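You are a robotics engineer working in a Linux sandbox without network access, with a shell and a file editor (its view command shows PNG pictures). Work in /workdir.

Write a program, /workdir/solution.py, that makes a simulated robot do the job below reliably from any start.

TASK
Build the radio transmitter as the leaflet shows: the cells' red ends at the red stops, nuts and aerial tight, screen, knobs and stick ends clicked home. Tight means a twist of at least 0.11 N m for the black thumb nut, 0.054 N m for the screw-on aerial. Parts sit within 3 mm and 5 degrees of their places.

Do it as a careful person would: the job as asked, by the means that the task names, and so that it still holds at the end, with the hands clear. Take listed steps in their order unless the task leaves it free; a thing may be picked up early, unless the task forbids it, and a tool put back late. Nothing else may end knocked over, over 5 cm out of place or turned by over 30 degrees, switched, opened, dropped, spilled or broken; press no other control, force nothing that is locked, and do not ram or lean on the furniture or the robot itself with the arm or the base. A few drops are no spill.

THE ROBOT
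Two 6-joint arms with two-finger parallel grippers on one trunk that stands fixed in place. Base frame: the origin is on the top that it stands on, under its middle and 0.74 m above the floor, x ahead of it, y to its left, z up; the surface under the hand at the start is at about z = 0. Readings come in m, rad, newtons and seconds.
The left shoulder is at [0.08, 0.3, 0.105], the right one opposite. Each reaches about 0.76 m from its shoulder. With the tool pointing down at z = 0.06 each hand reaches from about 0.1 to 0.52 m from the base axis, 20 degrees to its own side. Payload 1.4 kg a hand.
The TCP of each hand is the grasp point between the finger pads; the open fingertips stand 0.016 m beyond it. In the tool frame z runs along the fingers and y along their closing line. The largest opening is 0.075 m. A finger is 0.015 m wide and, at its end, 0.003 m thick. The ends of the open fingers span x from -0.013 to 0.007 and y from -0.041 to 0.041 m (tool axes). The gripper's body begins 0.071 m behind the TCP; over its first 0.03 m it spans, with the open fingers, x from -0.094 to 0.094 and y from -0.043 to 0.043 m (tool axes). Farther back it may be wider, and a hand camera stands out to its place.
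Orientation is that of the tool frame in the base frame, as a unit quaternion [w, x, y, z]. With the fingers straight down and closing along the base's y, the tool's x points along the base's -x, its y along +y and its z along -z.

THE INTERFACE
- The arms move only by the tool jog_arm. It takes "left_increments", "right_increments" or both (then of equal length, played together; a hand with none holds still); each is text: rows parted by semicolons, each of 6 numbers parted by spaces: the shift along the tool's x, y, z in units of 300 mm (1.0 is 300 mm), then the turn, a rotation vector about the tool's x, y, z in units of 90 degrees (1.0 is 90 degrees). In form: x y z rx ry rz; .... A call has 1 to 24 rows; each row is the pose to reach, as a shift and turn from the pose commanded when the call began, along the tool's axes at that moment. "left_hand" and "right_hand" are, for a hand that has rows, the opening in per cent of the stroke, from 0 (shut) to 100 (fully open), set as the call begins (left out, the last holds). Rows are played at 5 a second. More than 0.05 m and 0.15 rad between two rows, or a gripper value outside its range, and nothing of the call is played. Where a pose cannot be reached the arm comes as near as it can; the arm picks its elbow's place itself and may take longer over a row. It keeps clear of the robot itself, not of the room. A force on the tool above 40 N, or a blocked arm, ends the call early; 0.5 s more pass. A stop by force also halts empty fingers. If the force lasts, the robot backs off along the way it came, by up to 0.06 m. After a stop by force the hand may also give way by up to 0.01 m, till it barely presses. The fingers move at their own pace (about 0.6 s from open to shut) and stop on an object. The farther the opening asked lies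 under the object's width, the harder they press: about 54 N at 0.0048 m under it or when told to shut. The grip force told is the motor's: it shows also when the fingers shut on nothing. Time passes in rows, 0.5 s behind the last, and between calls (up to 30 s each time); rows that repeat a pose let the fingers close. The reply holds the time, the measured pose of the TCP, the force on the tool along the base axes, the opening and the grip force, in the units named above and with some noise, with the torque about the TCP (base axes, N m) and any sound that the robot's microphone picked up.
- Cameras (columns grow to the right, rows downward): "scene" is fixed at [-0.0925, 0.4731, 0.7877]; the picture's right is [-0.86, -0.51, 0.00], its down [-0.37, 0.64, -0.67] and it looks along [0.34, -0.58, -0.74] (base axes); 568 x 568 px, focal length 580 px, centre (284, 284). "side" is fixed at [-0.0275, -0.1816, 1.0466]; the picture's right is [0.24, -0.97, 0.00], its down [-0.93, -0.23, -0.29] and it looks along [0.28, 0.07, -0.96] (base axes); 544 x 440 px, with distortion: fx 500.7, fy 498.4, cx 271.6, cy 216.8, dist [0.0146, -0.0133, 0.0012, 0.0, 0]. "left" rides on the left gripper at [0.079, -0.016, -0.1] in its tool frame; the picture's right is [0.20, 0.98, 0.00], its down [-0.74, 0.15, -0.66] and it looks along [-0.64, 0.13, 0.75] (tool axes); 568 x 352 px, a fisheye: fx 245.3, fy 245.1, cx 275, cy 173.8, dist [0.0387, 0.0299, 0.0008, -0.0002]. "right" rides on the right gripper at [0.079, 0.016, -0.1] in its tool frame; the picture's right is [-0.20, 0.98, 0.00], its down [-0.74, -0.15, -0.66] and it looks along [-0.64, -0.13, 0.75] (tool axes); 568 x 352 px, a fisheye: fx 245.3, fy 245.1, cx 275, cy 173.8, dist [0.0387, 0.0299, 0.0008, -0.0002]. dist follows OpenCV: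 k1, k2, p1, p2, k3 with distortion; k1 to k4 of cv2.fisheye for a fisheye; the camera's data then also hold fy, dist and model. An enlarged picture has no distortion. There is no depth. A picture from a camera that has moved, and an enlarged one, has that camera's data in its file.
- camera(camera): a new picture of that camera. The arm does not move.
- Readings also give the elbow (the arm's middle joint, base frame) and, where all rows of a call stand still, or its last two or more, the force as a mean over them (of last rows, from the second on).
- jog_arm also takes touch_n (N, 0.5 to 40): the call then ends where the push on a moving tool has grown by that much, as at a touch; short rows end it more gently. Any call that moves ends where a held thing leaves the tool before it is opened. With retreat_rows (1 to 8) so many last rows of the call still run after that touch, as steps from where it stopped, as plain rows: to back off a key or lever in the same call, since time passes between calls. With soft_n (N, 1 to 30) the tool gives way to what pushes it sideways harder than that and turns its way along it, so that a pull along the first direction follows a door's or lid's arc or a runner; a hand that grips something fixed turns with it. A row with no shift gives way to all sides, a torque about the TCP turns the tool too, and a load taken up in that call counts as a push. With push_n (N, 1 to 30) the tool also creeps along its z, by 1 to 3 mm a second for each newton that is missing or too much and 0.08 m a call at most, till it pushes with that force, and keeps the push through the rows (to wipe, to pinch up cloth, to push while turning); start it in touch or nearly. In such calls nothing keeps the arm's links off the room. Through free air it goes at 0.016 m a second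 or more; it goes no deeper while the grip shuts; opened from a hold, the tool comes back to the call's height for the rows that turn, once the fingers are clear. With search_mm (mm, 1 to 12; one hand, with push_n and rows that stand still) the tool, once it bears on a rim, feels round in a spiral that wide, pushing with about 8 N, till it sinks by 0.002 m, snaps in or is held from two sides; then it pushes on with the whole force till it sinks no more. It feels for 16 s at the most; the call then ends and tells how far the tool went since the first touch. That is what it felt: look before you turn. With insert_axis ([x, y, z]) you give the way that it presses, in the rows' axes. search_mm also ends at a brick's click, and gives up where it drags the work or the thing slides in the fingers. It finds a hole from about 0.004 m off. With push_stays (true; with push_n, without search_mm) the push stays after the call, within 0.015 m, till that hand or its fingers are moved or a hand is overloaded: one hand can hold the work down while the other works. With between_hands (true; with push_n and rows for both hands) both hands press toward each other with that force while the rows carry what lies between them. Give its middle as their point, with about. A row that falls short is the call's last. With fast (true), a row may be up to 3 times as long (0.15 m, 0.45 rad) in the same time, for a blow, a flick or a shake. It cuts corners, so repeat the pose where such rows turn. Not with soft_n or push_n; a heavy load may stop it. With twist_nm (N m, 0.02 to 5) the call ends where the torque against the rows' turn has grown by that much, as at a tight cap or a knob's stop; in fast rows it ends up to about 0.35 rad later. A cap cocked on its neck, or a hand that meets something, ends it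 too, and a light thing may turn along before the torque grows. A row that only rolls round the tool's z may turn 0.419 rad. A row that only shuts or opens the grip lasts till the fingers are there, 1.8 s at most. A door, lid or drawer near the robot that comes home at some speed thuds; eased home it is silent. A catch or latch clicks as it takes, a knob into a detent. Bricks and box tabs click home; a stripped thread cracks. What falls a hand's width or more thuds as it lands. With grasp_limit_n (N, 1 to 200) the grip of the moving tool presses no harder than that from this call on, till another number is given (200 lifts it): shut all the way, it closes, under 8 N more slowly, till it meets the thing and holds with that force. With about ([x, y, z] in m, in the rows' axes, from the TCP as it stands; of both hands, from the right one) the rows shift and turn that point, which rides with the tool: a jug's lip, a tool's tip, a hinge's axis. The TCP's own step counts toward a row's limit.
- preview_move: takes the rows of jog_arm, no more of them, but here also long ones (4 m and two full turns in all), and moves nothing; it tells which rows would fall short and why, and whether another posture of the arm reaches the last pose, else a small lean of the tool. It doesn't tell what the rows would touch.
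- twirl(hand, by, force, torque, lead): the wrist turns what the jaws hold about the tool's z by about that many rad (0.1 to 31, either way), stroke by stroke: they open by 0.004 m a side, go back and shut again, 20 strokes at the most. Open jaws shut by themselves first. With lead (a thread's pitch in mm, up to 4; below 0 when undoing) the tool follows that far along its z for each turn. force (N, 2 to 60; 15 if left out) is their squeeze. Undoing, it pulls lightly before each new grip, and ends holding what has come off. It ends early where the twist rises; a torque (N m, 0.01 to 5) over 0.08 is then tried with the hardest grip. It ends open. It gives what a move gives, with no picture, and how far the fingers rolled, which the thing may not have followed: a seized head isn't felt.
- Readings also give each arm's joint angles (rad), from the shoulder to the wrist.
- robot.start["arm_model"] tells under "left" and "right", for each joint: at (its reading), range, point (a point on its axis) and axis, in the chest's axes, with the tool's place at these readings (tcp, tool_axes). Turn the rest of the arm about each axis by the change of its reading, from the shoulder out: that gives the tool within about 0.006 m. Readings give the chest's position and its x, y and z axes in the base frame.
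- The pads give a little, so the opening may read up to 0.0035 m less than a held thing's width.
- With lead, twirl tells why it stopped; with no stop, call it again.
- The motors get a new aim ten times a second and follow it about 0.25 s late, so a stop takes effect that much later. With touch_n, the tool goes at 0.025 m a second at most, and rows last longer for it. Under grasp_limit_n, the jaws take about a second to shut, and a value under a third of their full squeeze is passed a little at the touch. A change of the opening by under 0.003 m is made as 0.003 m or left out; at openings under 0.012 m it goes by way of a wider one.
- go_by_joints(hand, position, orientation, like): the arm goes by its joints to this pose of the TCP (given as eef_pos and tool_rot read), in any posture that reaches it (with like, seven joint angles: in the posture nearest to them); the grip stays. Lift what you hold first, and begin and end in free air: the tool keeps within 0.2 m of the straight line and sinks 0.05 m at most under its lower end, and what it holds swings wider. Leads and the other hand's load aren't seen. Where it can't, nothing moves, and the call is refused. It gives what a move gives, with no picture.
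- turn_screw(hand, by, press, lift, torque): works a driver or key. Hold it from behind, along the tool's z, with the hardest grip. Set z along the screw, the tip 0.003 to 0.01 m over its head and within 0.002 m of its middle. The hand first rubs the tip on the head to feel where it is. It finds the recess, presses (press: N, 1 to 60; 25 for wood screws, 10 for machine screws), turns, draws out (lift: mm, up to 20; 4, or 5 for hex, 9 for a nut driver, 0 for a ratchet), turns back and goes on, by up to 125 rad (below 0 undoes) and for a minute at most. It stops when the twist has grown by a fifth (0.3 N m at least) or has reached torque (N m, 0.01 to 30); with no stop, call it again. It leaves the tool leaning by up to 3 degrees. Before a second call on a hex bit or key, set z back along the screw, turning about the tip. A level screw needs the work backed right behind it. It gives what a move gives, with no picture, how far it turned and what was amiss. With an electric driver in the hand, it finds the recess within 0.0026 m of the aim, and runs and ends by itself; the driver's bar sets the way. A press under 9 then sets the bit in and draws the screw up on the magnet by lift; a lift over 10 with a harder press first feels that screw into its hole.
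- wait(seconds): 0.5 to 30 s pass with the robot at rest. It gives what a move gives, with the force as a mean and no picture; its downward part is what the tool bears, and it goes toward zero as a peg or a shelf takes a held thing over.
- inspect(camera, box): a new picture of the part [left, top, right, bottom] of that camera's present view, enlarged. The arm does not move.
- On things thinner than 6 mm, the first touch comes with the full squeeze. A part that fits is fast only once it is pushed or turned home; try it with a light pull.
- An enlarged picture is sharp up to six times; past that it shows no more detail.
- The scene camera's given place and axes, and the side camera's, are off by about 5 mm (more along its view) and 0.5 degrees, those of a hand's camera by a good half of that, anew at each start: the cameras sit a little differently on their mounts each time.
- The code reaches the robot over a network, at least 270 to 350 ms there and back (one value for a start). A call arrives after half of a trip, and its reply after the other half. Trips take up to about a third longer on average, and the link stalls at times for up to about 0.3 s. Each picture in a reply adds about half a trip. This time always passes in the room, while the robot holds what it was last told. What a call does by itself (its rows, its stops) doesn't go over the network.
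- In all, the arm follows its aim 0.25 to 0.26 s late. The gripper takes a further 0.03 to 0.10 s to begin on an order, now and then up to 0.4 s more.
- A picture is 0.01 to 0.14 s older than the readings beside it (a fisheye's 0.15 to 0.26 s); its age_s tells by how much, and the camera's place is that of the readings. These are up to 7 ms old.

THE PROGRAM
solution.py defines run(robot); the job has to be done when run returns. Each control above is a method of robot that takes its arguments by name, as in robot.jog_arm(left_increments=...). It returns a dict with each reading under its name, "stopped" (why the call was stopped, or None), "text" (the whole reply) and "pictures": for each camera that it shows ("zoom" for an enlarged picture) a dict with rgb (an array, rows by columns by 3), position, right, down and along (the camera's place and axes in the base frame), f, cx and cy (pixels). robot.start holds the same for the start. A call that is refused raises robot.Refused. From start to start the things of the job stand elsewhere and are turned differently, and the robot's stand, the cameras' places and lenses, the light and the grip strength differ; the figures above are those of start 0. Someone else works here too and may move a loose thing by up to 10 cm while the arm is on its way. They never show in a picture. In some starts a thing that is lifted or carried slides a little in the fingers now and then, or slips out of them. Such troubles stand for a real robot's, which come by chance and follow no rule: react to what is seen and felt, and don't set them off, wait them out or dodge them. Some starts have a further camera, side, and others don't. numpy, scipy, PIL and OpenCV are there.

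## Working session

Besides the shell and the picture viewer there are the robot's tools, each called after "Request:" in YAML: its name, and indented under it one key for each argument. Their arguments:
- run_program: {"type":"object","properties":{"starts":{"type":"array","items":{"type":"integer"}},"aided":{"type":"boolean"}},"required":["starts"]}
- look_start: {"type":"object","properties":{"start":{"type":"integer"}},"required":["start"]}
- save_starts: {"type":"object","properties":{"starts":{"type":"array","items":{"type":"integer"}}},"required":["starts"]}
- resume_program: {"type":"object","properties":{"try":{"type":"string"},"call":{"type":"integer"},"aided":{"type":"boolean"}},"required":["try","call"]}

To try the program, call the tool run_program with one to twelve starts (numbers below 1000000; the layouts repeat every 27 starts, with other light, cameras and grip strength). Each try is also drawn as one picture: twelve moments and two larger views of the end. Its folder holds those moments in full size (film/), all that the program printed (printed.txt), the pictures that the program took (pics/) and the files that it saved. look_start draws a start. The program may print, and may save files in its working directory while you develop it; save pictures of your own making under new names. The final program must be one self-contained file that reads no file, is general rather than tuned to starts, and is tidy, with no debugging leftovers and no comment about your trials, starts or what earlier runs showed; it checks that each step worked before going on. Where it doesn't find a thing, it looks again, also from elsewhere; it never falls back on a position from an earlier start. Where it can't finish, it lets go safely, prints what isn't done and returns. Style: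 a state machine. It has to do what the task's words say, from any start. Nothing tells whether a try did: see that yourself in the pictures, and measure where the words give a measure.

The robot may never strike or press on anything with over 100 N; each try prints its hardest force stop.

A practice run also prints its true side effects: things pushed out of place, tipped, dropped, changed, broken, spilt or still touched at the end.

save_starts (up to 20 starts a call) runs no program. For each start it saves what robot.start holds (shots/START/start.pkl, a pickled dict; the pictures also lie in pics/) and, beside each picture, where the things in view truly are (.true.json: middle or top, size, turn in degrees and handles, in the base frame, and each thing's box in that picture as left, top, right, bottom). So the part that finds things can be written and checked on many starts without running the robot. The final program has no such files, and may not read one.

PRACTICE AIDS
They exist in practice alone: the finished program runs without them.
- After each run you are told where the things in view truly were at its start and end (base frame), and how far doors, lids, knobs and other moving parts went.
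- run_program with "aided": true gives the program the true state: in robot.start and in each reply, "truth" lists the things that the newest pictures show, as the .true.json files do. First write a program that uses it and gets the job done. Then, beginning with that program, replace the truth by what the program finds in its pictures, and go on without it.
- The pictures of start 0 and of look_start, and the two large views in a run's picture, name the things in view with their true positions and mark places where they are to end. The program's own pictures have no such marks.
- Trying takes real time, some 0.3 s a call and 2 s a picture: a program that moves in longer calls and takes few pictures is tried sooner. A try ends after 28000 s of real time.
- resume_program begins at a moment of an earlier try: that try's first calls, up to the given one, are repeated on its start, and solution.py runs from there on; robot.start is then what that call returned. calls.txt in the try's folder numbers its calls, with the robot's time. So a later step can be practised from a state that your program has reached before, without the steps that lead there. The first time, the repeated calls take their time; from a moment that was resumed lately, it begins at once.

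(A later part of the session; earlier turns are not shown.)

```bash
cd /workdir && cat src/m_job.py
```

```text
# ---------------------------------------------------------------- the job

class Unfinished(Exception):
    """The job can't go on."""


class Job:
    """The state machine: each state does its work, checks it, and returns the next state."""

    OVERHEAD = 55 * MM
    PECKS = ((0, 0), (-1.1, 0), (1.1, 0), (0, 1.2), (0, -1.2), (-2.2, 0), (2.2, 0))

    def __init__(self, robot):
        self.body = Body(robot)
        self.things, self.letdowns, self.seated, self.steps = [], [], {}, list(STEPS)
        self.sight = Sight(self.body, self.things)
        self.first_wall = min(-0.42, self.body.hands[1].pose[1, 3] - 0.1)
        self.chart = Chart([hand.foot for hand in self.body.hands], self.first_wall)
        self.chance = np.random.default_rng(0)
        self.thing = self.taking = self.leaving = self.spin = self.last_seen = self.turning = None
        self.final, self.patience, self.barred, self.misses, self.clicks, self.turned = False, 1.0, [], 0, 0, 0.0

    def run(self):
        state = self.wake
        try:
            while state:
                try:
                    state = state()
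                except Slip:
                    state = self.recover
        except (Unfinished, self.body.robot.Refused) as reason:
            self.give_up(reason)

    def give_up(self, reason):
        """Puts down what is held, draws the hands back and tells what is left."""
        print("Not done:", ", ".join(step.kind.name for step in self.steps), "-", reason)
        self.patience = 1.0
        with contextlib.suppress(Unfinished, Slip, self.body.robot.Refused):
            while self.taking and self.hand.load:
                self.put_aside()()
            if self.taking:
                self.release(self.hand.opening + 8 * MM)
        with contextlib.suppress(Slip, self.body.robot.Refused):
            self.withdraw()

    def spend(self, share):
        """Uses up a share of the patience that there is for one step."""
        self.patience -= share
        if self.patience < 0:
            raise Unfinished("the " + self.step.kind.name + " could not be put in")

    @property
    def step(self):
        return self.steps[0]

    @property
    def hand(self):
        return self.taking.hand

    @property
    def back(self):
        return next((thing for thing in self.things if thing.kind is BACK), None)

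    def loose(self, kind):
        return [thing for thing in self.things if thing.kind is kind and thing not in self.seated.values()]

    def missing(self, kind):
        return kind.count - sum(thing.kind is kind for thing in self.things)

    # ------------------------------------------------------------ moving about

    def planner(self, without=None, blanket=0.0):
        return Planner(self.body.hands, self.chart.relief([thing for thing in self.things if thing is not without], blanket),
                       self.barred)

    def go(self, hand, pose, opening=None):
        """Brings the hand to a pose by a clear way, over all loose things if it can, and tells whether it got there."""
        width = hand.opening if opening is None else max(opening, hand.opening)
        for blanket in (self.OVERHEAD, 0.0):
            planner = self.planner(blanket=blanket)
            way = planner.route(hand, pose, width)
            if way is None and self.park(self.body.other(hand)):
                way = planner.route(hand, pose, width)
            if way is not None:
                return hand.travel(way, opening)
        return False

    def park(self, hand):
        """Folds the arm away over its own side, and tells whether it had to move."""
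        for swing, blanket in itertools.product((0.7, 0.4, 0.1), (self.OVERHEAD, 0.0)):
            folded = np.array([swing * hand.side, -0.1, 1.6, 1.4, 0, 0])
            if np.abs(hand.joints - folded).max() < 0.1:
                return False
            planner = self.planner(blanket=blanket)
            if planner.passable(hand, folded[None], hand.opening, 0.02):
                way = planner.route(hand, hand.arm.links(folded)[6, 0], hand.opening)
                if way is not None:
                    return hand.travel(way)
        return False

    def visit(self, hand, point, span, distance):
        """Brings the hand's camera over a point, and tells whether it could."""
        views, costs = self.sight.views(hand, self.planner(blanket=self.OVERHEAD), point, span, distance)
        order = np.argsort(costs + 0.5 * self.chance.random(len(costs)))
        return any(self.go(hand, hand.arm.links(views[number])[6, 0]) for number in order[:4])

    def frame_on(self, hand, thing):
        """A picture of a thing from where the hand is."""
        spread = 3 * thing.doubt + 6 * MM + self.sight.sway(hand, hand.joints, thing.middle)[:3, :3].trace() ** 0.5
        return hand.picture(carry(thing.pose, thing.shape.corners), spread)

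    def confirm(self, hand, thing):
        """Measures a thing from where the hand is, and tells whether it is there."""
        thing.doubt = max(thing.doubt, 4 * MM)
        picture = self.frame_on(hand, thing)
        fit = self.sight.locate(picture, thing)
        return fit is not None and fit.count > 120 and max(merit(picture, thing.kind, fit), fit.score - 0.02) > 0.5

    # ------------------------------------------------------------ getting to know the arms and the table

    def wake(self):
        """Finds a shell to calibrate the arms by."""
        cameras = [camera for camera in ("scene", "side") if camera in self.body.robot.start["pictures"]]
        pictures = [self.body.overview(camera) for camera in cameras]
        for hand in self.body.hands:
            self.park(hand)
        pictures += [self.body.overview(camera) for camera in cameras]
        self.take_stock(pictures, (BACK, FACE), 0.74)
        for distance in (0.4, 0.33, 0.44):
            if not self.things:
                self.take_stock(self.sweep(self.chart.around(np.array([0.28, 0]), 0.25), distance), (BACK, FACE), 0.7)
        if not self.things:
            raise Unfinished("neither shell is to be seen")
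        for thing in self.things:
            thing.put(flat(thing.pose), 0.01)
        self.chart = Chart([hand.foot for hand in self.body.hands], self.first_wall)
        return self.calibrate

    def calibrate(self):
        """Looks at the shells with each hand from the sides that tell most about the arm's errors."""
        marks = list(self.things)
        for hand in self.body.hands:
            self.park(self.body.other(hand))
            planner, sightings = self.planner(blanket=self.chart.UNSEEN), self.sight.calibration.sightings[hand.arm]
            trimmed, tried = False, [hand.joints]
            for _ in range(16):
                if len(sightings) == 8:
                    break
                trimmed = trimmed or trim_camera(hand)
                distances, margin = ((0.22, 0.32), 0.015) if len(sightings) > 1 else ((0.36,), 0.04)
                options = [(cost - self.sight.gain(hand, joints, mark.middle), mark, joints)
                           for mark in marks for distance in distances
                           for joints, cost in zip(*self.sight.views(hand, planner, mark.middle, 0.1, distance, margin))
                           if np.abs(tried - joints).max(1).min() > 0.3]
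                for _, mark, joints in sorted(options, key=lambda option: option[0] + self.chance.random())[:6]:
                    way = planner.route(hand, hand.arm.links(joints)[6, 0], hand.opening)
                    tried.append(joints)
                    if way is not None and hand.travel(way):
                        self.sight.locate(self.frame_on(hand, mark), mark)
                        break
                for mark in marks:
                    mark.pose = flat(mark.pose) if mark.spot is None else self.sight.calibration.pose_of(mark.spot)
            if len(sightings) < 3 or not trimmed:
                raise Unfinished("the " + hand.name + " arm can't be calibrated")
        return self.survey

    def sweep(self, wanted, distance):
        """Pictures from that distance which between them show the wanted cells of the chart."""
        pictures, chart, span = [], self.chart, 0.38 * distance
        chances = 2 * wanted
        for hand in sorted(self.body.hands, key=lambda hand: hand.pose[1, 3] * hand.side):
            while True:
                own = (chances > 0) & (chart.y * hand.side >= 0) & (chart.y > chart.wall - 0.12)
                amount = cv2.boxFilter(own.astype(np.float32), -1, (int(1.3 * span / chart.PITCH) | 1,) * 2, normalize=False)
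                worthwhile = amount >= (200 if distance > 0.35 else 8)
                if not worthwhile.any():
                    break
                pull = worthwhile * cv2.GaussianBlur(amount, (0, 0), 6) * np.exp(-norm(chart.points - hand.pose[:3, 3]) / 0.5)
                point = chart.points[np.unravel_index(pull.argmax(), pull.shape)]
                if abs(point[1]) < 0.2:
                    self.park(self.body.other(hand))
                if self.visit(hand, point, span, distance):
                    pictures.append(hand.picture(point, span))
                    labels = tones_of(pictures[-1])
                    chances[chart.add(pictures[-1], labels == TONES.index("table"), labels > 0)] = 0
                    chart.update(self.things)
                chances -= chart.around(point, span)
        return pictures

    def letdowns_at(self, point):
        """How often a thing that was thought to be there has not borne a closer look."""
        return sum(norm(point - place) < 0.012 for place in self.letdowns)

    def take_stock(self, pictures, kinds, least, toppled=False):
        """Adds the missing things of those kinds that the pictures show."""
        for kind in kinds:
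            if self.missing(kind):
                found = find(pictures, kind, self.things, self.chart, self.sight.sway, least - 0.12 * (kind is TRAY), toppled)
                sure = [thing for worth, thing in found if kind is TRAY or worth - 0.08 * self.letdowns_at(thing.middle) > least]
                self.things += sure[:self.missing(kind)]
                self.chart.update(self.things)

    def survey(self):
        """Looks over the whole table, then closer at what is not explained."""
        self.take_stock(self.sweep(self.chart.bench, 0.36), KINDS, 0.73)
        for distance, least in ((0.27, 0.71), (0.22, 0.68)):
            if any(self.missing(kind) for kind in KINDS if kind is not TRAY):
                self.take_stock(self.sweep(self.chart.puzzling, distance), KINDS, least, True)
        return self.choose

    def search(self):
        """Looks for a part that isn't where it was: near that place first, then everywhere."""
        kind = self.step.kind if self.back else BACK
        rounds = [(None, 0.33, 0.7), (None, 0.26, 0.64)]
        if self.last_seen is not None:
            rounds[:0] = [(0.06, 0.28, 0.72), (0.14, 0.28, 0.68)]
        missing = self.missing(kind)
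        for radius, distance, least in rounds:
            pictures = self.sweep(self.chart.around(self.last_seen, radius) if radius else self.chart.bench, distance)
            self.take_stock(pictures, [kind], least, True)
            if radius and self.back and self.missing(kind) == missing:
                worth, thing = find_fallen(pictures, kind, self.things, self.chart, self.sight.sway, self.last_seen)
                if thing and worth - 0.08 * self.letdowns_at(thing.middle) > least:
                    self.things.append(thing)
            if self.missing(kind) < missing:
                return self.choose
        if self.back and self.loose(kind):
            return self.choose
        raise Unfinished("the " + kind.name + " is nowhere to be seen")

    def lose(self, thing):
        self.last_seen = thing.middle
        self.letdowns.append(thing.middle)
        self.things.remove(thing)
        return self.search

    def recover(self):
        """Opens the hand that has lost its load, and has the load looked for."""
        hand = self.hand
        self.last_seen, hand.load = carry(hand.pose @ hand.in_hand, self.thing.shape.middle), None
        hand.set_opening(hand.grip.width + 8 * MM)
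        return self.search

    def move_work(self, motion):
        for thing in (self.back, *self.seated.values()):
            thing.pose = motion @ thing.pose

    def locate_work(self, picture):
        """Moves the shell and all that is in it to where the picture shows it, and tells whether it does."""
        mark = self.seated.get(FACE_STEP, self.back)
        for doubt in (2.5 * MM, 8 * MM):
            seen = Thing(mark.kind, flat(self.back.pose) @ inverse(self.back.pose) @ mark.pose, doubt)
            fit = self.sight.locate(picture, seen)
            if fit and (doubt < 5 * MM or fit.score > 0.62):
                self.move_work(seen.pose @ inverse(mark.pose))
                return True
        return False

    def track(self):
        """Has a free hand look for the shell, with all that is in it, round the place where it was."""
        self.spend(0.1)
        parts, before = [self.back, *self.seated.values()], self.back.pose
        pieces = [piece.moved(inverse(before) @ part.pose) for part in parts for piece in part.shape.pieces]
        work = Kind("radio", pieces, 1, ("white" if FACE_STEP in self.seated else "dark", " ".join(TONES[2:]), 9000, 60000))
        others = [thing for thing in self.things if thing not in parts]
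        hands = [hand for hand in self.body.hands if not hand.load]
        for attempt, hand in zip(range(10), itertools.cycle(hands)):
            point = (before[:3, 3] + self.chance.normal(0, 0.012 * attempt, 3)) * [1, 1, 0]
            self.park(self.body.other(hand))
            if self.visit(hand, point, 0.15, 0.38):
                for _, found in find([hand.picture(point, 0.2)], work, others, self.chart, self.sight.sway, 0.62)[:1]:
                    self.move_work(flat(found.pose) @ inverse(before))
                    self.chart.update(self.things)
                    return self.reroute if self.hand.load else self.choose
        raise Unfinished("the shell is nowhere to be seen")

    # ------------------------------------------------------------ fetching a part

    @property
    def seat(self):
        step = self.step
        return self.seated[step.on].pose @ inverse(step.on.seat) @ step.seat if step.on else self.back.pose @ step.seat

    def goals(self, planner):
        """The stances in which the next part can be put in."""
        step = self.step
        stances = planner.stances(step.kind, step.kind.grips, shifted(self.seat, step.short * UP), step.rise + 0.012,
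                                  most_lean=(10 if step.push or step.twist else 25) * DEG, least_room=0.04, push=step.push)
        for stance in stances.values() if step.twist else ():
            stance.cost += 0.22 * max(17 - len(planner.turning(stance.hand, stance.part, stance.grip, stance.opening)), 0)
        return stances
< truncated lines 294-343 >
...          return self.lose(thing)
        part = thing.kind.nearest(thing.pose, stance.part)
        if norm(thing.middle - before) > 8 * MM or norm(gap(part, stance.part)[3:]) > 15 * DEG:
            return self.choose
        stance.part = part
        return self.grasp

    def grasp(self):
        """Lowers the open fingers round the part, shuts them and lifts it."""
        hand, thing, stance = self.hand, self.thing, self.taking
        tool, above = stance.part @ stance.grip.pose, hand.pose
        if hand.glide(shifted(tool, 14 * MM * stance.away), stride=0.01)[2] < -10 * MM:
            hand.glide(above)
            return self.bar(stance)
        if hand.glide(tool, stride=0.005)[2] > -5 * MM and hand.settle(tool, 0.7 * MM, 2)[2] > -3.5 * MM:
            held = inverse(hand.pose) @ stance.part
            hand.set_opening(0, 4)
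            if stance.grip.least - 5 * MM < hand.opening < stance.grip.width + 2 * MM:
                hand.anchor = hand.in_hand = self.squared(held, stance.grip)
                hand.grip = stance.grip
                self.take_up()
                hand.glide(shifted(hand.pose, 0.025 * stance.away / stance.away[2]), stride=0.01)
                self.sight.weigh_load(hand.picture(self.framing()))
                return self.carry if self.final else self.set_down
            hand.set_opening(stance.opening)
        hand.glide(above)
        self.spend(0.05)
        return self.bar(stance) if self.chance.random() < 0.5 else self.choose

    @staticmethod
    def squared(held, grip):
        """How a part sits in the hand once the pads have centred and squared it."""
        nominal = inverse(grip.pose)
        pivot = np.array([0, 0, 12 * MM])
        miss = gap(shifted(held, -pivot) @ inverse(shifted(nominal, -pivot)), np.eye(4)) * [1, 0, 1, 0, 1, 0]
        return frame(None, pivot) @ nudged(np.eye(4), miss) @ shifted(nominal, -pivot)

    def framing(self, *others):
        """Points round the load, for a picture of it."""
        pose, shape = self.hand.pose @ self.hand.in_hand, self.hand.load.shape
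        corners = carry(pose, shape.corners)
        return np.vstack([corners + unit(corners - carry(pose, shape.middle)) * 0.012, *others])

    def reroute(self):
        """Finds a new way to the seat for the load, or else a place on the table."""
        self.spend(0.03)
        self.leaving = self.goals(self.planner()).get((self.hand, self.hand.grip))
        return self.carry if self.leaving else self.put_aside

    def put_aside(self):
        """Finds a place on the table for the load."""
        self.spend(0.05)
        key = self.hand, self.hand.grip
        stances = [stop[key] for stop in self.planner().stops(self.thing, [self.hand.grip]) if key in stop]
        self.leaving = min(stances, key=lambda stance: stance.cost, default=self.taking)
        return self.set_down

    def set_down(self):
        """Stands the load on the table."""
        hand, thing, stance = self.hand, self.thing, self.leaving
        if not self.go(hand, shifted(stance.part, 0.02 * UP) @ inverse(hand.in_hand)):
            return self.bar(stance)
        self.sight.weigh_load(hand.picture(self.framing()))
        tool = stance.part @ inverse(hand.in_hand)
        if hand.glide(shifted(tool, 3 * MM * UP), stride=0.006, free=False)[2] < -6 * MM:
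            hand.glide(shifted(hand.pose, 0.03 * UP))
            return self.bar(stance)
        for _ in range(4):
            if hand.glide(shifted(tool, (min(hand.pose[2, 3] - tool[2, 3], 2 * MM) - 4 * MM) * UP), 0.002, free=False)[2] < -1.3 * MM:
                break
        self.release(stance.opening)
        thing.put(stance.part, (8 if stance.grip.rough else 4) * MM)
        return self.choose if self.sight.locate(self.frame_on(hand, thing), thing) else self.lose(thing)

    def take_up(self):
        """Counts the part as the hand's load."""
        self.things.remove(self.thing)
        self.hand.load = self.thing

    def let_go(self):
        """Counts the load among the things again, where it now is."""
        hand = self.hand
        thing, hand.load = hand.load, None
        thing.put(hand.pose @ hand.in_hand, 3 * MM)
        self.things.append(thing)

    def release(self, opening):
        """Eases the hand, opens it and draws it up."""
        hand = self.hand
        hand.press(0, 1)
        if hand.load:
            self.let_go()
        hand.set_opening(opening, 1)
        hand.glide(shifted(hand.pose, 0.03 * UP), stride=0.008)

    # ------------------------------------------------------------ putting a part in

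    def over_seat(self, height):
        """The tool's pose that holds the load so high over its seat."""
        shift = self.back.pose[:3, :3] @ [0, self.step.bias * (height < 8 * MM), height]
        return shifted(self.seat, shift) @ self.spin @ inverse(self.hand.in_hand)

    @property
    def height(self):
        return self.hand.pose[2, 3] - self.over_seat(0)[2, 3]

    def carry(self):
        """Brings the load over its seat, and makes sure that the work is still there."""
        hand, step, before = self.hand, self.step, self.seat
        self.spin = frame(before[:3, :3].T @ step.kind.nearest(before, self.leaving.part)[:3, :3])
        hover = self.hover(self.over_seat(step.rise + 10 * MM), hand.opening)
        if step.kind is FACE:
            asides = [hover @ frame(None, [back, side * far, 0]) for far, back in ((0.15, 0), (0.13, -0.05), (0.13, 0.05)) for side in (-1, 1)]
            asides[:2] = sorted(asides[:2], key=lambda pose: norm(pose[:3, 3] - hand.pose[:3, 3]))
            looks = (hand.picture(carry(self.back.pose, BACK.shape.box)) for pose in asides
                     if hand.arm.room(hand.arm.joints(pose)) > 0.05 and self.go(hand, pose))
            if not any(map(self.locate_work, looks)) and self.misses % 2 == 0:
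                self.misses += 1
                return self.track
            hover = self.hover(self.over_seat(step.rise + 10 * MM), hand.opening)
        if not self.go(hand, hover):
            return self.bar(self.leaving)
        if not self.study_seat():
            return self.track
        return self.reroute if norm(gap(self.seat, before) * [1, 1, 0, 0, 0, 0.08]) > 12 * MM else self.align

    def study_seat(self):
        """Measures the load and the work in one picture, and tells whether the work is there."""
        step = self.step
        picture = self.hand.picture(self.framing(carry(self.seat, circle(0, 0, 0, 70, 8)) + step.rise * UP))
        self.sight.weigh_load(picture)
        if step.kind is FACE:
            return True
        if not self.locate_work(picture):
            return False
        guide = self.seated.get(step.on, self.back)
        if step.on or FACE_STEP in self.seated:
            fit = self.sight.refine(picture, guide, [0.8, 0.8, 0.2], [0.2, 0.2, 0.5])
            if fit.score > FIRM:
                guide.pose = nudged(guide.pose, gap(fit.pose, guide.pose) * [1, 1, 0, 0, 0, 1])
        return True

    def align(self):
        """Holds the load just over its guide."""
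        hand, clear = self.hand, self.step.rise + 2.5 * MM
        for _ in range(4):
            target = self.over_seat(clear)
            miss = gap(target, hand.pose)
            if miss[2] < -6 * MM and norm(miss[:2]) > 2 * MM:
                hand.glide(shifted(target, -0.7 * miss[2] * UP))
            if norm(miss[:2]) < 1.5 * MM and abs(miss[2]) < 4 * MM:
                hand.settle(target, 0.45 * MM)
                return self.insert
            hand.settle(target, 1.5 * MM, 2)
            self.study_seat()
        return self.retry

    def retry(self):
        """Lifts the load off for another go; when that has failed too often, it is put down and taken anew."""
        self.spend(0.06)
        self.misses += 1
        self.hand.press(0, 1)
        self.hand.glide(shifted(self.hand.pose, max(self.step.rise + 10 * MM - self.height, 5 * MM) * UP), stride=0.005, free=False)
        if self.misses % 2:
            return self.carry
        self.barred.append(self.leaving)
        return self.put_aside

    def lower(self, height, aside):
        """Lowers the load by stages, that far beside its guide, and tells whether nothing held it up."""
        for _ in range(8):
            before = self.height
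            if before < height + 1.2 * MM:
                return True
            left = self.hand.glide(shifted(self.over_seat(max(before - 5 * MM, height)), aside), stride=0.003, free=False)
            if left[2] < -1.8 * MM or self.height > before - 0.3 * MM:
                return False
        return False

    def insert(self):
        """Lowers the load along its guide; where it meets the rim, it is lifted and tried a little to each side."""
        hand, step = self.hand, self.step
        fingertips = carry(inverse(self.back.pose) @ self.over_seat(0), FINGER_ENDS.at(hand.opening))[:, 2].min()
        short = max(step.short, RIM + MM - fingertips) if step.short else 0
        if short > step.short + 4 * MM:
            return self.put_aside
        entered = 5.7 * MM if step.push else step.rise - 2 * MM if step.twist else short + 2.5 * MM
        self.clicks, away = self.body.clicks, unit((self.seat[:3, 3] - hand.eye[:3, 3]) * [1, 1, 0])
        for ahead, sideways in self.PECKS:
            aside = (ahead * away + sideways * np.cross(UP, away)) * MM
            if aside.any():
                hand.press(0, 1)
                hand.settle(shifted(self.over_seat(self.height + 2.5 * MM), aside), 0.5 * MM, 3, free=False)
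            if self.lower(short + MM, aside):
                hand.settle(shifted(self.over_seat(short + MM), aside), 0.7 * MM, 2, free=False)
            if not short or self.height > entered:
                hand.press(2.5)
            if self.height > entered and not aside.any():
                self.study_seat()
            if self.height <= entered:
                return self.push if step.push else self.start_thread if step.twist else self.check
            entered += 0.25 * MM
        return self.retry

    def push(self):
        """Presses the load harder and harder till it clicks home."""
        for force in (10, 18, 25, 31, 36):
            if self.body.clicks > self.clicks:
                break
            self.hand.press(force)
        return self.check if self.body.clicks > self.clicks else self.retry

    def start_thread(self):
        """Leaves the load standing on its thread."""
        self.let_go()
        self.plan_strokes()
        self.turned = 0.0
        return self.run_down

    def plan_strokes(self):
        hand, part = self.hand, shifted(self.seat, 2 * MM * UP) @ self.spin
        self.turning = self.planner(self.thing).turning(hand, part, hand.grip, self.leaving.opening)

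    def along(self):
        """The number of the stroke's posture that the hand is nearest to."""
        return np.abs(self.turning[:, 5] - self.hand.joints[5]).argmin()

    def turn_back(self, number):
        """Opens the fingers and turns them back to that posture of the stroke."""
        number = max(number, 0)
        path = self.turning[number:self.along() + 1][::2][::-1]
        self.hand.stroke(np.vstack([path, self.turning[number]]), self.hand.grip.width + 14 * MM, fast=True)

    def turn(self, path, force, twist):
        """Turns the part while bearing down on it, and tells whether it met that twist."""
        before = self.hand.joints[5]
        stopped = self.hand.stroke(path, 0, force, twist_nm=twist)
        self.turned += self.hand.joints[5] - before
        return "torque" in (stopped or "")

    def run_down(self):
        """Turns the part down its thread, stroke by stroke, till it bears on its seat; one that never does is set on anew."""
        hand, shut = self.hand, self.hand.grip.width
        for _ in range(90):
            ahead = self.turning[self.along() + 1:][:23]
            if self.turned > 66 or shut < hand.grip.width - 6 * MM:
                break
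            if len(ahead):
                if self.turn(ahead, 6, 0.6 * self.step.twist):
                    return self.tighten
                shut = hand.opening
            self.turn_back(len(self.turning) - 24)
        self.spend(0.15)
        hand.glide(shifted(hand.pose, (self.step.rise - 3 * MM) * UP), stride=0.004)
        self.take_up()
        hand.set_opening(0, 4)
        return self.retry

    def tighten(self):
        """Presses on the part, so that the work stays put, and turns it slowly till it has borne the twist twice running."""
        hand = self.hand
        self.spend(0.005)
        self.turn_back(len(self.turning) // 2 - 3)
        self.locate_work(hand.picture(carry(self.seat, circle(0, 0, 0, 110, 8))))
        self.plan_strokes()
        for _ in range(2):
            self.turn_back(len(self.turning) // 2 - 3)
            hand.set_opening(0, 3)
            hand.press(8)
            ahead = self.turning[self.along():][:6]
            path = np.vstack([np.linspace(start, end, 5)[1:] for start, end in zip(ahead, ahead[1:])])
            if not self.turn(path, 8, self.step.twist):
                hand.press(0, 1)
                return self.run_down
        if self.turned < 20 and self.patience > 0.5:
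            self.spend(0.1)
            hand.press(0, 1)
            return self.run_down
        return self.check

    def check(self):
        """Lets the part go, and looks whether it is in its seat."""
        hand, step, thing = self.hand, self.step, self.thing
        self.release(min(self.leaving.opening, hand.grip.width + (4 if step.short else 8) * MM))
        for look in range(3):
            if look:
                self.visit(hand, self.seat[:3, 3], 0.05, 0.2)
            picture = hand.picture(carry(self.seat, circle(0, 0, 0, 180 if step.kind is FACE else 110, 8)))
            self.locate_work(picture)
            fit = match(picture, thing.shape, [self.seat], spread_of([0.7, 0.7, 4], [3, 3, 2]), self.sight.screens(picture, thing))
            miss = gap(fit.pose, self.seat) * (fit.score > FIRM)
            near = fit.score > 0.5 and norm(miss[:2]) < 2.6 * MM and miss[2] < 4 * MM and norm(miss[3:]) < 4.5 * DEG
            if step.kind is FACE:
                near &= (carry(fit.pose, FACE_BY_CELLS) - carry(self.seat, FACE_BY_CELLS))[2] < (4.3 - 3 * self.patience) * MM
            if step.push or step.twist or near:
                urged = shifted(self.seat, self.back.pose[:3, 1] * step.bias / 4)
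                thing.pose = urged if step.kind is FACE else nudged(self.seat, miss * [1, 1, 0, 0, 0, 1])
                self.seated[self.steps.pop(0)] = thing
                self.patience, self.barred, self.misses = 1.0, [], 0
                return self.choose
        self.spend(0.08)
        thing.put(fit.pose, 4 * MM, True)
        return self.choose if fit.score > 0.55 else self.lose(thing)

    def withdraw(self):
        for hand in self.body.hands:
            self.park(hand)


def run(robot):
    Job(robot).run()
```

```bash
cd /workdir && sed -n 292,345p src/m_job.py; cat src/z_dev.py; cat tools/fallen.py
```

```text
            stance.cost += 0.22 * max(17 - len(planner.turning(stance.hand, stance.part, stance.grip, stance.opening)), 0)
        return stances

    def choose(self):
        """Picks the next step's part, and how to bring it to its seat."""
        if not self.steps:
            return self.withdraw
        kind = self.step.kind
        self.spend(0.025)
        if not self.back or not self.loose(kind):
            return self.search
        for self.thing in sorted(self.loose(kind), key=lambda thing: (thing is not self.thing, norm(thing.middle - self.back.middle))):
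            planner = self.planner(self.thing)
            goals = self.goals(planner)
            taking, leaving = planner.transfer(self.thing, goals)
            if taking:
                self.taking, self.leaving, self.final = taking, leaving, leaving in goals.values()
                return self.approach
        return self.reconsider

    def reconsider(self):
        """Finds no way for a part, so looks closely at it and at what seems to be in the way."""
        self.spend(0.15)
        self.barred, thing = [], self.thing
        hand = min(self.body.hands, key=lambda hand: abs(norm(thing.middle - hand.foot) - 0.3))
        if self.visit(hand, thing.middle, thing.kind.size / 2 + 0.02, 0.2 + thing.kind.size / 2) and not self.confirm(hand, thing):
            return self.lose(thing)
        self.sweep((self.chart.around(self.thing.middle, 0.16) | self.chart.around(self.back.middle, 0.22)) & self.chart.puzzling, 0.25)
        return self.choose

    def hover(self, tool, opening, away=UP):
        """The pose straight over a tool's pose that is clear of all loose things."""
        joints = self.planner(blanket=self.OVERHEAD).raised(self.hand, tool, opening, 5 * MM, away)[-1]
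        return self.hand.arm.links(joints)[6, 0]

    def bar(self, stance):
        self.barred.append(stance)
        return self.reroute if self.hand.load else self.choose

    def approach(self):
        """Looks at the part from just above it."""
        hand, thing, stance = self.hand, self.thing, self.taking
        self.park(self.body.other(hand))
        hand.set_opening(stance.opening, 1)
        for other in (stance, self.leaving):
            if not hand.reaches(other.tool):
                return self.bar(other)
        if not self.go(hand, self.hover(stance.tool, stance.opening, stance.away)):
            return self.bar(stance)
        before = thing.middle
        if not self.confirm(hand, thing):
            return self.lose(thing)
        part = thing.kind.nearest(thing.pose, stance.part)
        if norm(thing.middle - before) > 8 * MM or norm(gap(part, stance.part)[3:]) > 15 * DEG:


# ================================================================ development only
import os, resource, pickle, time, traceback
SC = np.array([1e3, 1e3, 1e3, 57.3, 57.3, 57.3])
np.set_printoptions(precision=2, suppress=True, linewidth=200)
DEV = dict(n=0, t0=time.time(), log=open('log.txt', 'w'), job=None, calls=0, pics=[])
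def note(*a):
    j = DEV['job']
    print('%4d %6.1f' % (DEV['calls'], j.body.reply['time_s'] if j else 0), *[round(x, 3) if isinstance(x, float) else x for x in a], file=DEV['log'], flush=True)
def _wrap(owner, name):
    def deco(f):
        old = owner[name] if isinstance(owner, dict) else getattr(owner, name)
        new = lambda *a, **k: f(old, *a, **k)
        new.__name__ = name
        owner.__setitem__(name, new) if isinstance(owner, dict) else setattr(owner, name, new)
    return deco
@_wrap(Body, 'call')
def _(old, self, control, **k):
    DEV['calls'] += 1
    try: r = old(self, control, **k)
    except Exception as e:
        note('REFUSED', control, str(e)[:200]); raise
    h = k.get('hand') or ('left' if 'left_increments' in k else 'right')
    extra = {a: b for a, b in k.items() if 'increments' not in a}
    if r['stopped'] or 'out of reach' in r['text'] or 'heard' in r['text'] or extra.get(h + '_hand') == 0 and 'twist_nm' not in extra:
        txt = ' | '.join(l for l in r['text'].split('\n') if not l.startswith(('left', 'right', 'chest', 'time_s', 'truth', 'stops so far')))
        note('  ', control, h, extra, 'F', r[h + '_force'], 'T', r[h + '_torque'][2], 'op', r[h + '_opening'], r[h + '_grip_force'], 'STOP' if r['stopped'] else '', txt[:420])
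    return r
@_wrap(Hand, 'glide')
def _(old, self, pose, *a, **k):
    d = gap(pose, self.pose); r = old(self, pose, *a, **k); note('   glide', (d * SC)[:3], 'left', gap(pose, self.pose) * SC); return r
@_wrap(Hand, 'take_aim')
def _(old, self):
    if self.aim is None: note('   take_aim', self.name, 'sag', np.degrees(self.sag))
    return old(self)
@_wrap(Hand, 'travel')
def _(old, self, way, *a, **k):
    r = old(self, way, *a, **k); note('   travel', self.name, len(way), 'q', self.joints, 'left', gap(self.arm.links(way[-1], self.play)[6, 0], self.pose) * SC); return r
def _flush():
    p = DEV.get('pic')
    if p is not None:
        os.makedirs('fits', exist_ok=True)
        im = (255 * (p.rgb / 255.) ** .75).astype(np.uint8); rec = []
        for (shape, fit), col in zip(p.drawn.values(), ((0, 255, 0), (255, 0, 255), (255, 255, 0), (0, 255, 255)) * 20):
            rec.append((shape.name, fit.pose, fit.score, fit.picture_pose))
            if hasattr(fit, 'outline'):
                keep = p.pose; p.pose = fit.picture_pose
                for u, v in np.clip(np.rint(fit.outline.drawn(fit.pose)[0]), 0, p.size - 1).astype(int): im[v, u] = col
                p.pose = keep
        cv2.imwrite('fits/%03d.jpg' % p.number, im[..., ::-1], [1, 92])
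        pickle.dump(dict(data=p.data, hand=p.hand.name, joints=p.joints, play=p.play, pose=p.pose, tool=p.tool, opening=p.opening, fits=rec, state=p.state, truth=p.truth, mount=p.hand.arm.mount, errors=p.hand.arm.errors), open('fits/%03d.pkl' % p.number, 'wb'))
    DEV['pic'] = None
@_wrap(Picture, '__init__')
def _(old, self, data):
    old(self, data); self.data = data; self.drawn = {}
@_wrap(Hand, 'picture')
def _(old, self, *a, **k):
    _flush(); DEV['calls'] += 1; DEV['n'] += 1
    p = DEV['pic'] = old(self, *a, **k); p.number = DEV['n']; p.opening = self.opening; p.state = DEV.get('state'); p.truth = DEV.get('truth'); return p
@_wrap(Body, 'overview')
def _(old, self, *a):
    DEV['calls'] += 1; return old(self, *a)
@_wrap(Fit, '__init__')
def _(old, self, picture, shape, *a, **k):
    old(self, picture, shape, *a, **k); self.picture_pose = picture.pose
    if id(shape) not in picture.drawn or picture.drawn[id(shape)][1].score < self.score: picture.drawn[id(shape)] = shape, self
Shape.name = '?'
for _k in list(globals().values()):
    if isinstance(_k, Kind): _k.shape.name = _k.name
@_wrap(globals(), 'trim_camera')
def _(old, hand):
    m = hand.arm.mount; r = old(hand); note('trim', hand.name, DEV['pic'].drawn[id(FINGER_RIMS)][1].score, gap(hand.arm.mount, m) * SC); return r
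@_wrap(Sight, 'locate')
def _(old, self, picture, thing, *a, **k):
    b = thing.pose; r = old(self, picture, thing, *a, **k); f = picture.drawn[id(thing.shape)][1]; r_ = r; r = bool(r)
    note(' pic', picture.number, 'locate', thing.kind.name, r, f.score, f.count, 'moved', gap(thing.pose, b) * SC, 'z %.1f tilt %.2f' % (thing.pose[2, 3] * 1e3, np.degrees(np.arccos(min(thing.pose[2, 2], 1))))); return r_
@_wrap(Sight, 'weigh_load')
def _(old, self, picture, *a, **k):
    h = picture.hand; b = h.anchor; r = old(self, picture, *a, **k)
    note(' pic', picture.number, 'load', h.load.kind.name, r, picture.drawn[id(h.load.shape)][1].score, 'off', gap(h.in_hand, b) * SC, 'SLID' if h.anchor is not b else ''); return r
@_wrap(Planner, 'transfer')
def _(old, self, thing, goals, *a, **k):
    t = time.process_time(); r = old(self, thing, goals, *a, **k)
    note('plan', thing.kind.name, thing.middle, len(goals), '%.1fs' % (time.process_time() - t), r[0] and [(s.hand.name, s.grip.lean, 'rough' * s.grip.rough, round(s.grip.width * 1e3), round(s.opening * 1e3), round(float(s.cost), 2), s.part[:3, 3]) for s in r]); return r
@_wrap(globals(), 'find')
def _(old, pictures, kind, known, chart, sway, least, *a):
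    t = time.process_time(); r = old(pictures, kind, known, chart, sway, .5, *a)
    note('find', kind.name, len(pictures), '%.1fs' % (time.process_time() - t), *['%.2f %s z%.1f' % (w, x.middle[:2].round(3).tolist(), x.pose[2, 2]) for w, x in r[:4]]); return [x for x in r if x[0] > least]
@_wrap(globals(), 'merit')
def _(old, *a):
    r = old(*a)
    if DEV['state'][0] == 'approach': note('merit', r)
    return r
@_wrap(Job, 'sweep')
def _(old, self, *a):
    r = old(self, *a); c = self.chart; note('sweep', [p.number for p in r], 'wall', float(c.wall))
    cv2.imwrite('chart%03d.png' % DEV['n'], np.dstack([c.puzzling * 255, c.bare * 90, np.clip(c.room[::4, ::4] * 900, 0, 255)]).astype(np.uint8)[::-1, ::-1]); return r
class _Robot:
    def __init__(s, r): s.r = r
    def __getattr__(s, n):
        f = getattr(s.r, n)
        if n not in ('camera', 'inspect'): return f
        def g(**k):
            r = f(**k); DEV['truth'] = r.get('truth'); return r
        return g
for _n in 'wake calibrate survey search recover track choose reconsider approach grasp reroute put_aside set_down carry align retry insert push start_thread run_down tighten check withdraw'.split():
    def _state(old, self, _n=_n):
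        DEV['job'] = self
        if _n == 'wake' and 'first' in DEV: return DEV['first'](self)
        DEV['state'] = _n, self.steps[0].kind.name if self.steps else ''
        note('==', *DEV['state'], 'pat %.2f real %.0f cpu %.0f mem %d' % (self.patience, time.time() - DEV['t0'], time.process_time(), resource.getrusage(0).ru_maxrss / 1e3), *(['h %.1f' % (self.height * 1e3)] if _n in ('push', 'start_thread', 'check', 'retry') else []))
        if _n == 'choose': _checkpoint(self)
        if DEV.get('stop', lambda j, s: 0)(self, _n) or os.path.exists('/workdir/stop.txt') or time.time() - DEV['t0'] > DEV.get('limit', 6000): return None
        return DEV.get(_n, old)(self)
    _wrap(Job, _n)(_state)
@_wrap(Hand, 'press')
def _(old, self, force, *a):
    r = old(self, force, *a)
    if force: note('   press', force, gap(self.pose, DEV['job'].over_seat(0)) * SC)
    return r
@_wrap(Hand, 'reaches')
def _(old, self, *a):
    r = old(self, *a); DEV['calls'] += 1
    if not r: note('   ORACLE bars', self.name, a[0][:3, 3])
    return r
@_wrap(Hand, 'stroke')
def _(old, self, path, *a, **k):
    q = self.joints[5]; r = old(self, path, *a, **k); note('   stroke', len(path), 'by %.2f' % (self.joints[5] - q), 'left', gap(self.arm.links(path[-1], self.play)[6, 0], self.pose) * SC); return r
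@_wrap(Job, 'go')
def _(old, self, hand, pose, *a):
    r = old(self, hand, pose, *a)
    if not r: note('   NOGO', hand.name, pose[:3, 3])
    return r
@_wrap(Sight, 'refine')
def _(old, self, picture, thing, *a):
    r = old(self, picture, thing, *a); note('   guide', thing.kind.name, r.score, r.count, gap(r.pose, thing.pose) * SC); return r
@_wrap(globals(), 'match')
def _(old, picture, shape, poses, *a):
    r = old(picture, shape, poses, *a)
    if DEV['state'][0] == 'check' and shape is DEV['job'].thing.shape: note('   seated?', shape.name, r.score, gap(r.pose, poses[0]) * SC)
    return r
def _checkpoint(j):
    os.makedirs('ck', exist_ok=True); cal = j.sight.calibration
    pickle.dump(dict(reading=[h.reading for h in j.body.hands], arms=[(h.arm.mount, h.arm.errors, h.play, h.lens.data) for h in j.body.hands], sightings=[cal.sightings[a] for a in cal.arms], spots=cal.spots, doubt=cal.doubt,
        things=[(t.kind.name, t.pose, t.doubt, t.spot) for t in j.things], steps=[STEPS.index(s) for s in j.steps], seated={STEPS.index(s): j.things.index(t) for s, t in j.seated.items()},
        casts=[h.cast for h in j.body.hands], chart=(np.packbits(j.chart.bare), np.packbits(j.chart.explained), j.chart.wall)), open('ck/%04d.pkl' % DEV['calls'], 'wb'))
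def _resume(j):
    ck = pickle.load(open(DEV['ck'], 'rb')); cal = j.sight.calibration; kinds = {k.name: k for k in globals().values() if isinstance(k, Kind)}
    for h, (mount, errors, play, lens), s, cast in zip(j.body.hands, ck['arms'], ck['sightings'], ck['casts']):
        h.arm.mount, h.arm.errors, h.play, h.lens = mount, errors, play, Picture(lens); cal.sightings[h.arm] = s; h.cast[:] = cast
    cal.spots, cal.doubt = ck['spots'], ck['doubt']
    for name, pose, doubt, spot in ck['things']:
        j.things.append(Thing(kinds[name], pose, doubt)); j.things[-1].spot = spot
    j.steps[:] = [STEPS[i] for i in ck['steps']]; j.seated.update({STEPS[s]: j.things[t] for s, t in ck['seated'].items()})
    c = j.chart; c.bare, c.explained = (np.unpackbits(x)[:c.x.size].reshape(c.x.shape) > 0 for x in ck['chart'][:2]); c.wall = ck['chart'][2]; c.update(j.things)
    DEV['calls'] = int(os.path.basename(DEV['ck'])[:4])
    return j.choose
if os.path.exists('/workdir/resume.txt'):
    DEV['ck'] = open('/workdir/resume.txt').read().strip(); DEV['first'] = _resume
_final = run
def run(robot):
    if 'ck' in DEV:
        for h, a in zip(('left', 'right'), pickle.load(open(DEV['ck'], 'rb'))['arms']):
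            if h not in robot.start.setdefault('pictures', {}): robot.start['pictures'][h] = robot.camera(camera=h)['pictures'][h]
    try: _final(_Robot(robot))
    except Exception:
        note(traceback.format_exc()); print(traceback.format_exc()[-600:])
    _flush(); note('end real %.0f cpu %.0f' % (time.time() - DEV['t0'], time.process_time()))
"""fallen.py checkpoint kind x y n... : find_fallen on saved pictures"""
import sys,glob;sys.path.insert(0,'/workdir/tools')
from plan import *
import core
def load(j,run,n):
    d=pickle.load(open(f'{run}/fits/{int(n):03d}.pkl','rb'))
    p=Picture(d['data']);h=j.body.hands[d['hand']=='right'];p.pose=d['pose'];p.hand=h;p.joints=d['joints'];p.tool=d['tool'];p.cast=np.ones(3,np.float32);p.play=d['play']
    p.fingers=[(s,p.tool@frame(None,[0,side*d['opening']/2,0])) for side,s in FINGER_SOLIDS.items()];h.joints=d['joints'];p.bones=h.bones(False);p.truth=d['truth'];return p
if __name__=='__main__':
    ck=sys.argv[1];run=ck.split('/ck/')[0];kind=NAMED[sys.argv[2]];pt=np.array([float(sys.argv[3]),float(sys.argv[4]),0.05])
    j=make(ck);j.things.remove(min(j.loose(kind),key=lambda t:norm(t.middle-pt)));ims=[]
    old=core.recognise
    def rec(*a):
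        r=old(*a);print('   seed',a[2].round(),'%.2f'%r[0],None if r[1] is None else carry(r[1],kind.shape.middle)*1e3);return r
    core.recognise=rec
    for n in sys.argv[5:]:
        p=load(j,run,n);t0=time.time();w,t=find_fallen([p],kind,j.things,j.chart,lambda *a:spread_of([1]*3,[.2]*3),pt)
        print(n,'%.2f %.1fs'%(w,time.time()-t0),t and t.middle*1e3,t and t.pose[:3,2]);im=p.rgb.copy()
        if t:
            for u,v in np.clip(np.rint(Outline(p,t.shape,t.pose,[]).drawn(t.pose)[0]),0,p.size-1).astype(int): im[v,u]=(255,0,255)
        ims.append(im[...,::-1])
    cv2.imwrite('/workdir/view/m.jpg',np.hstack(ims[:3]))
```

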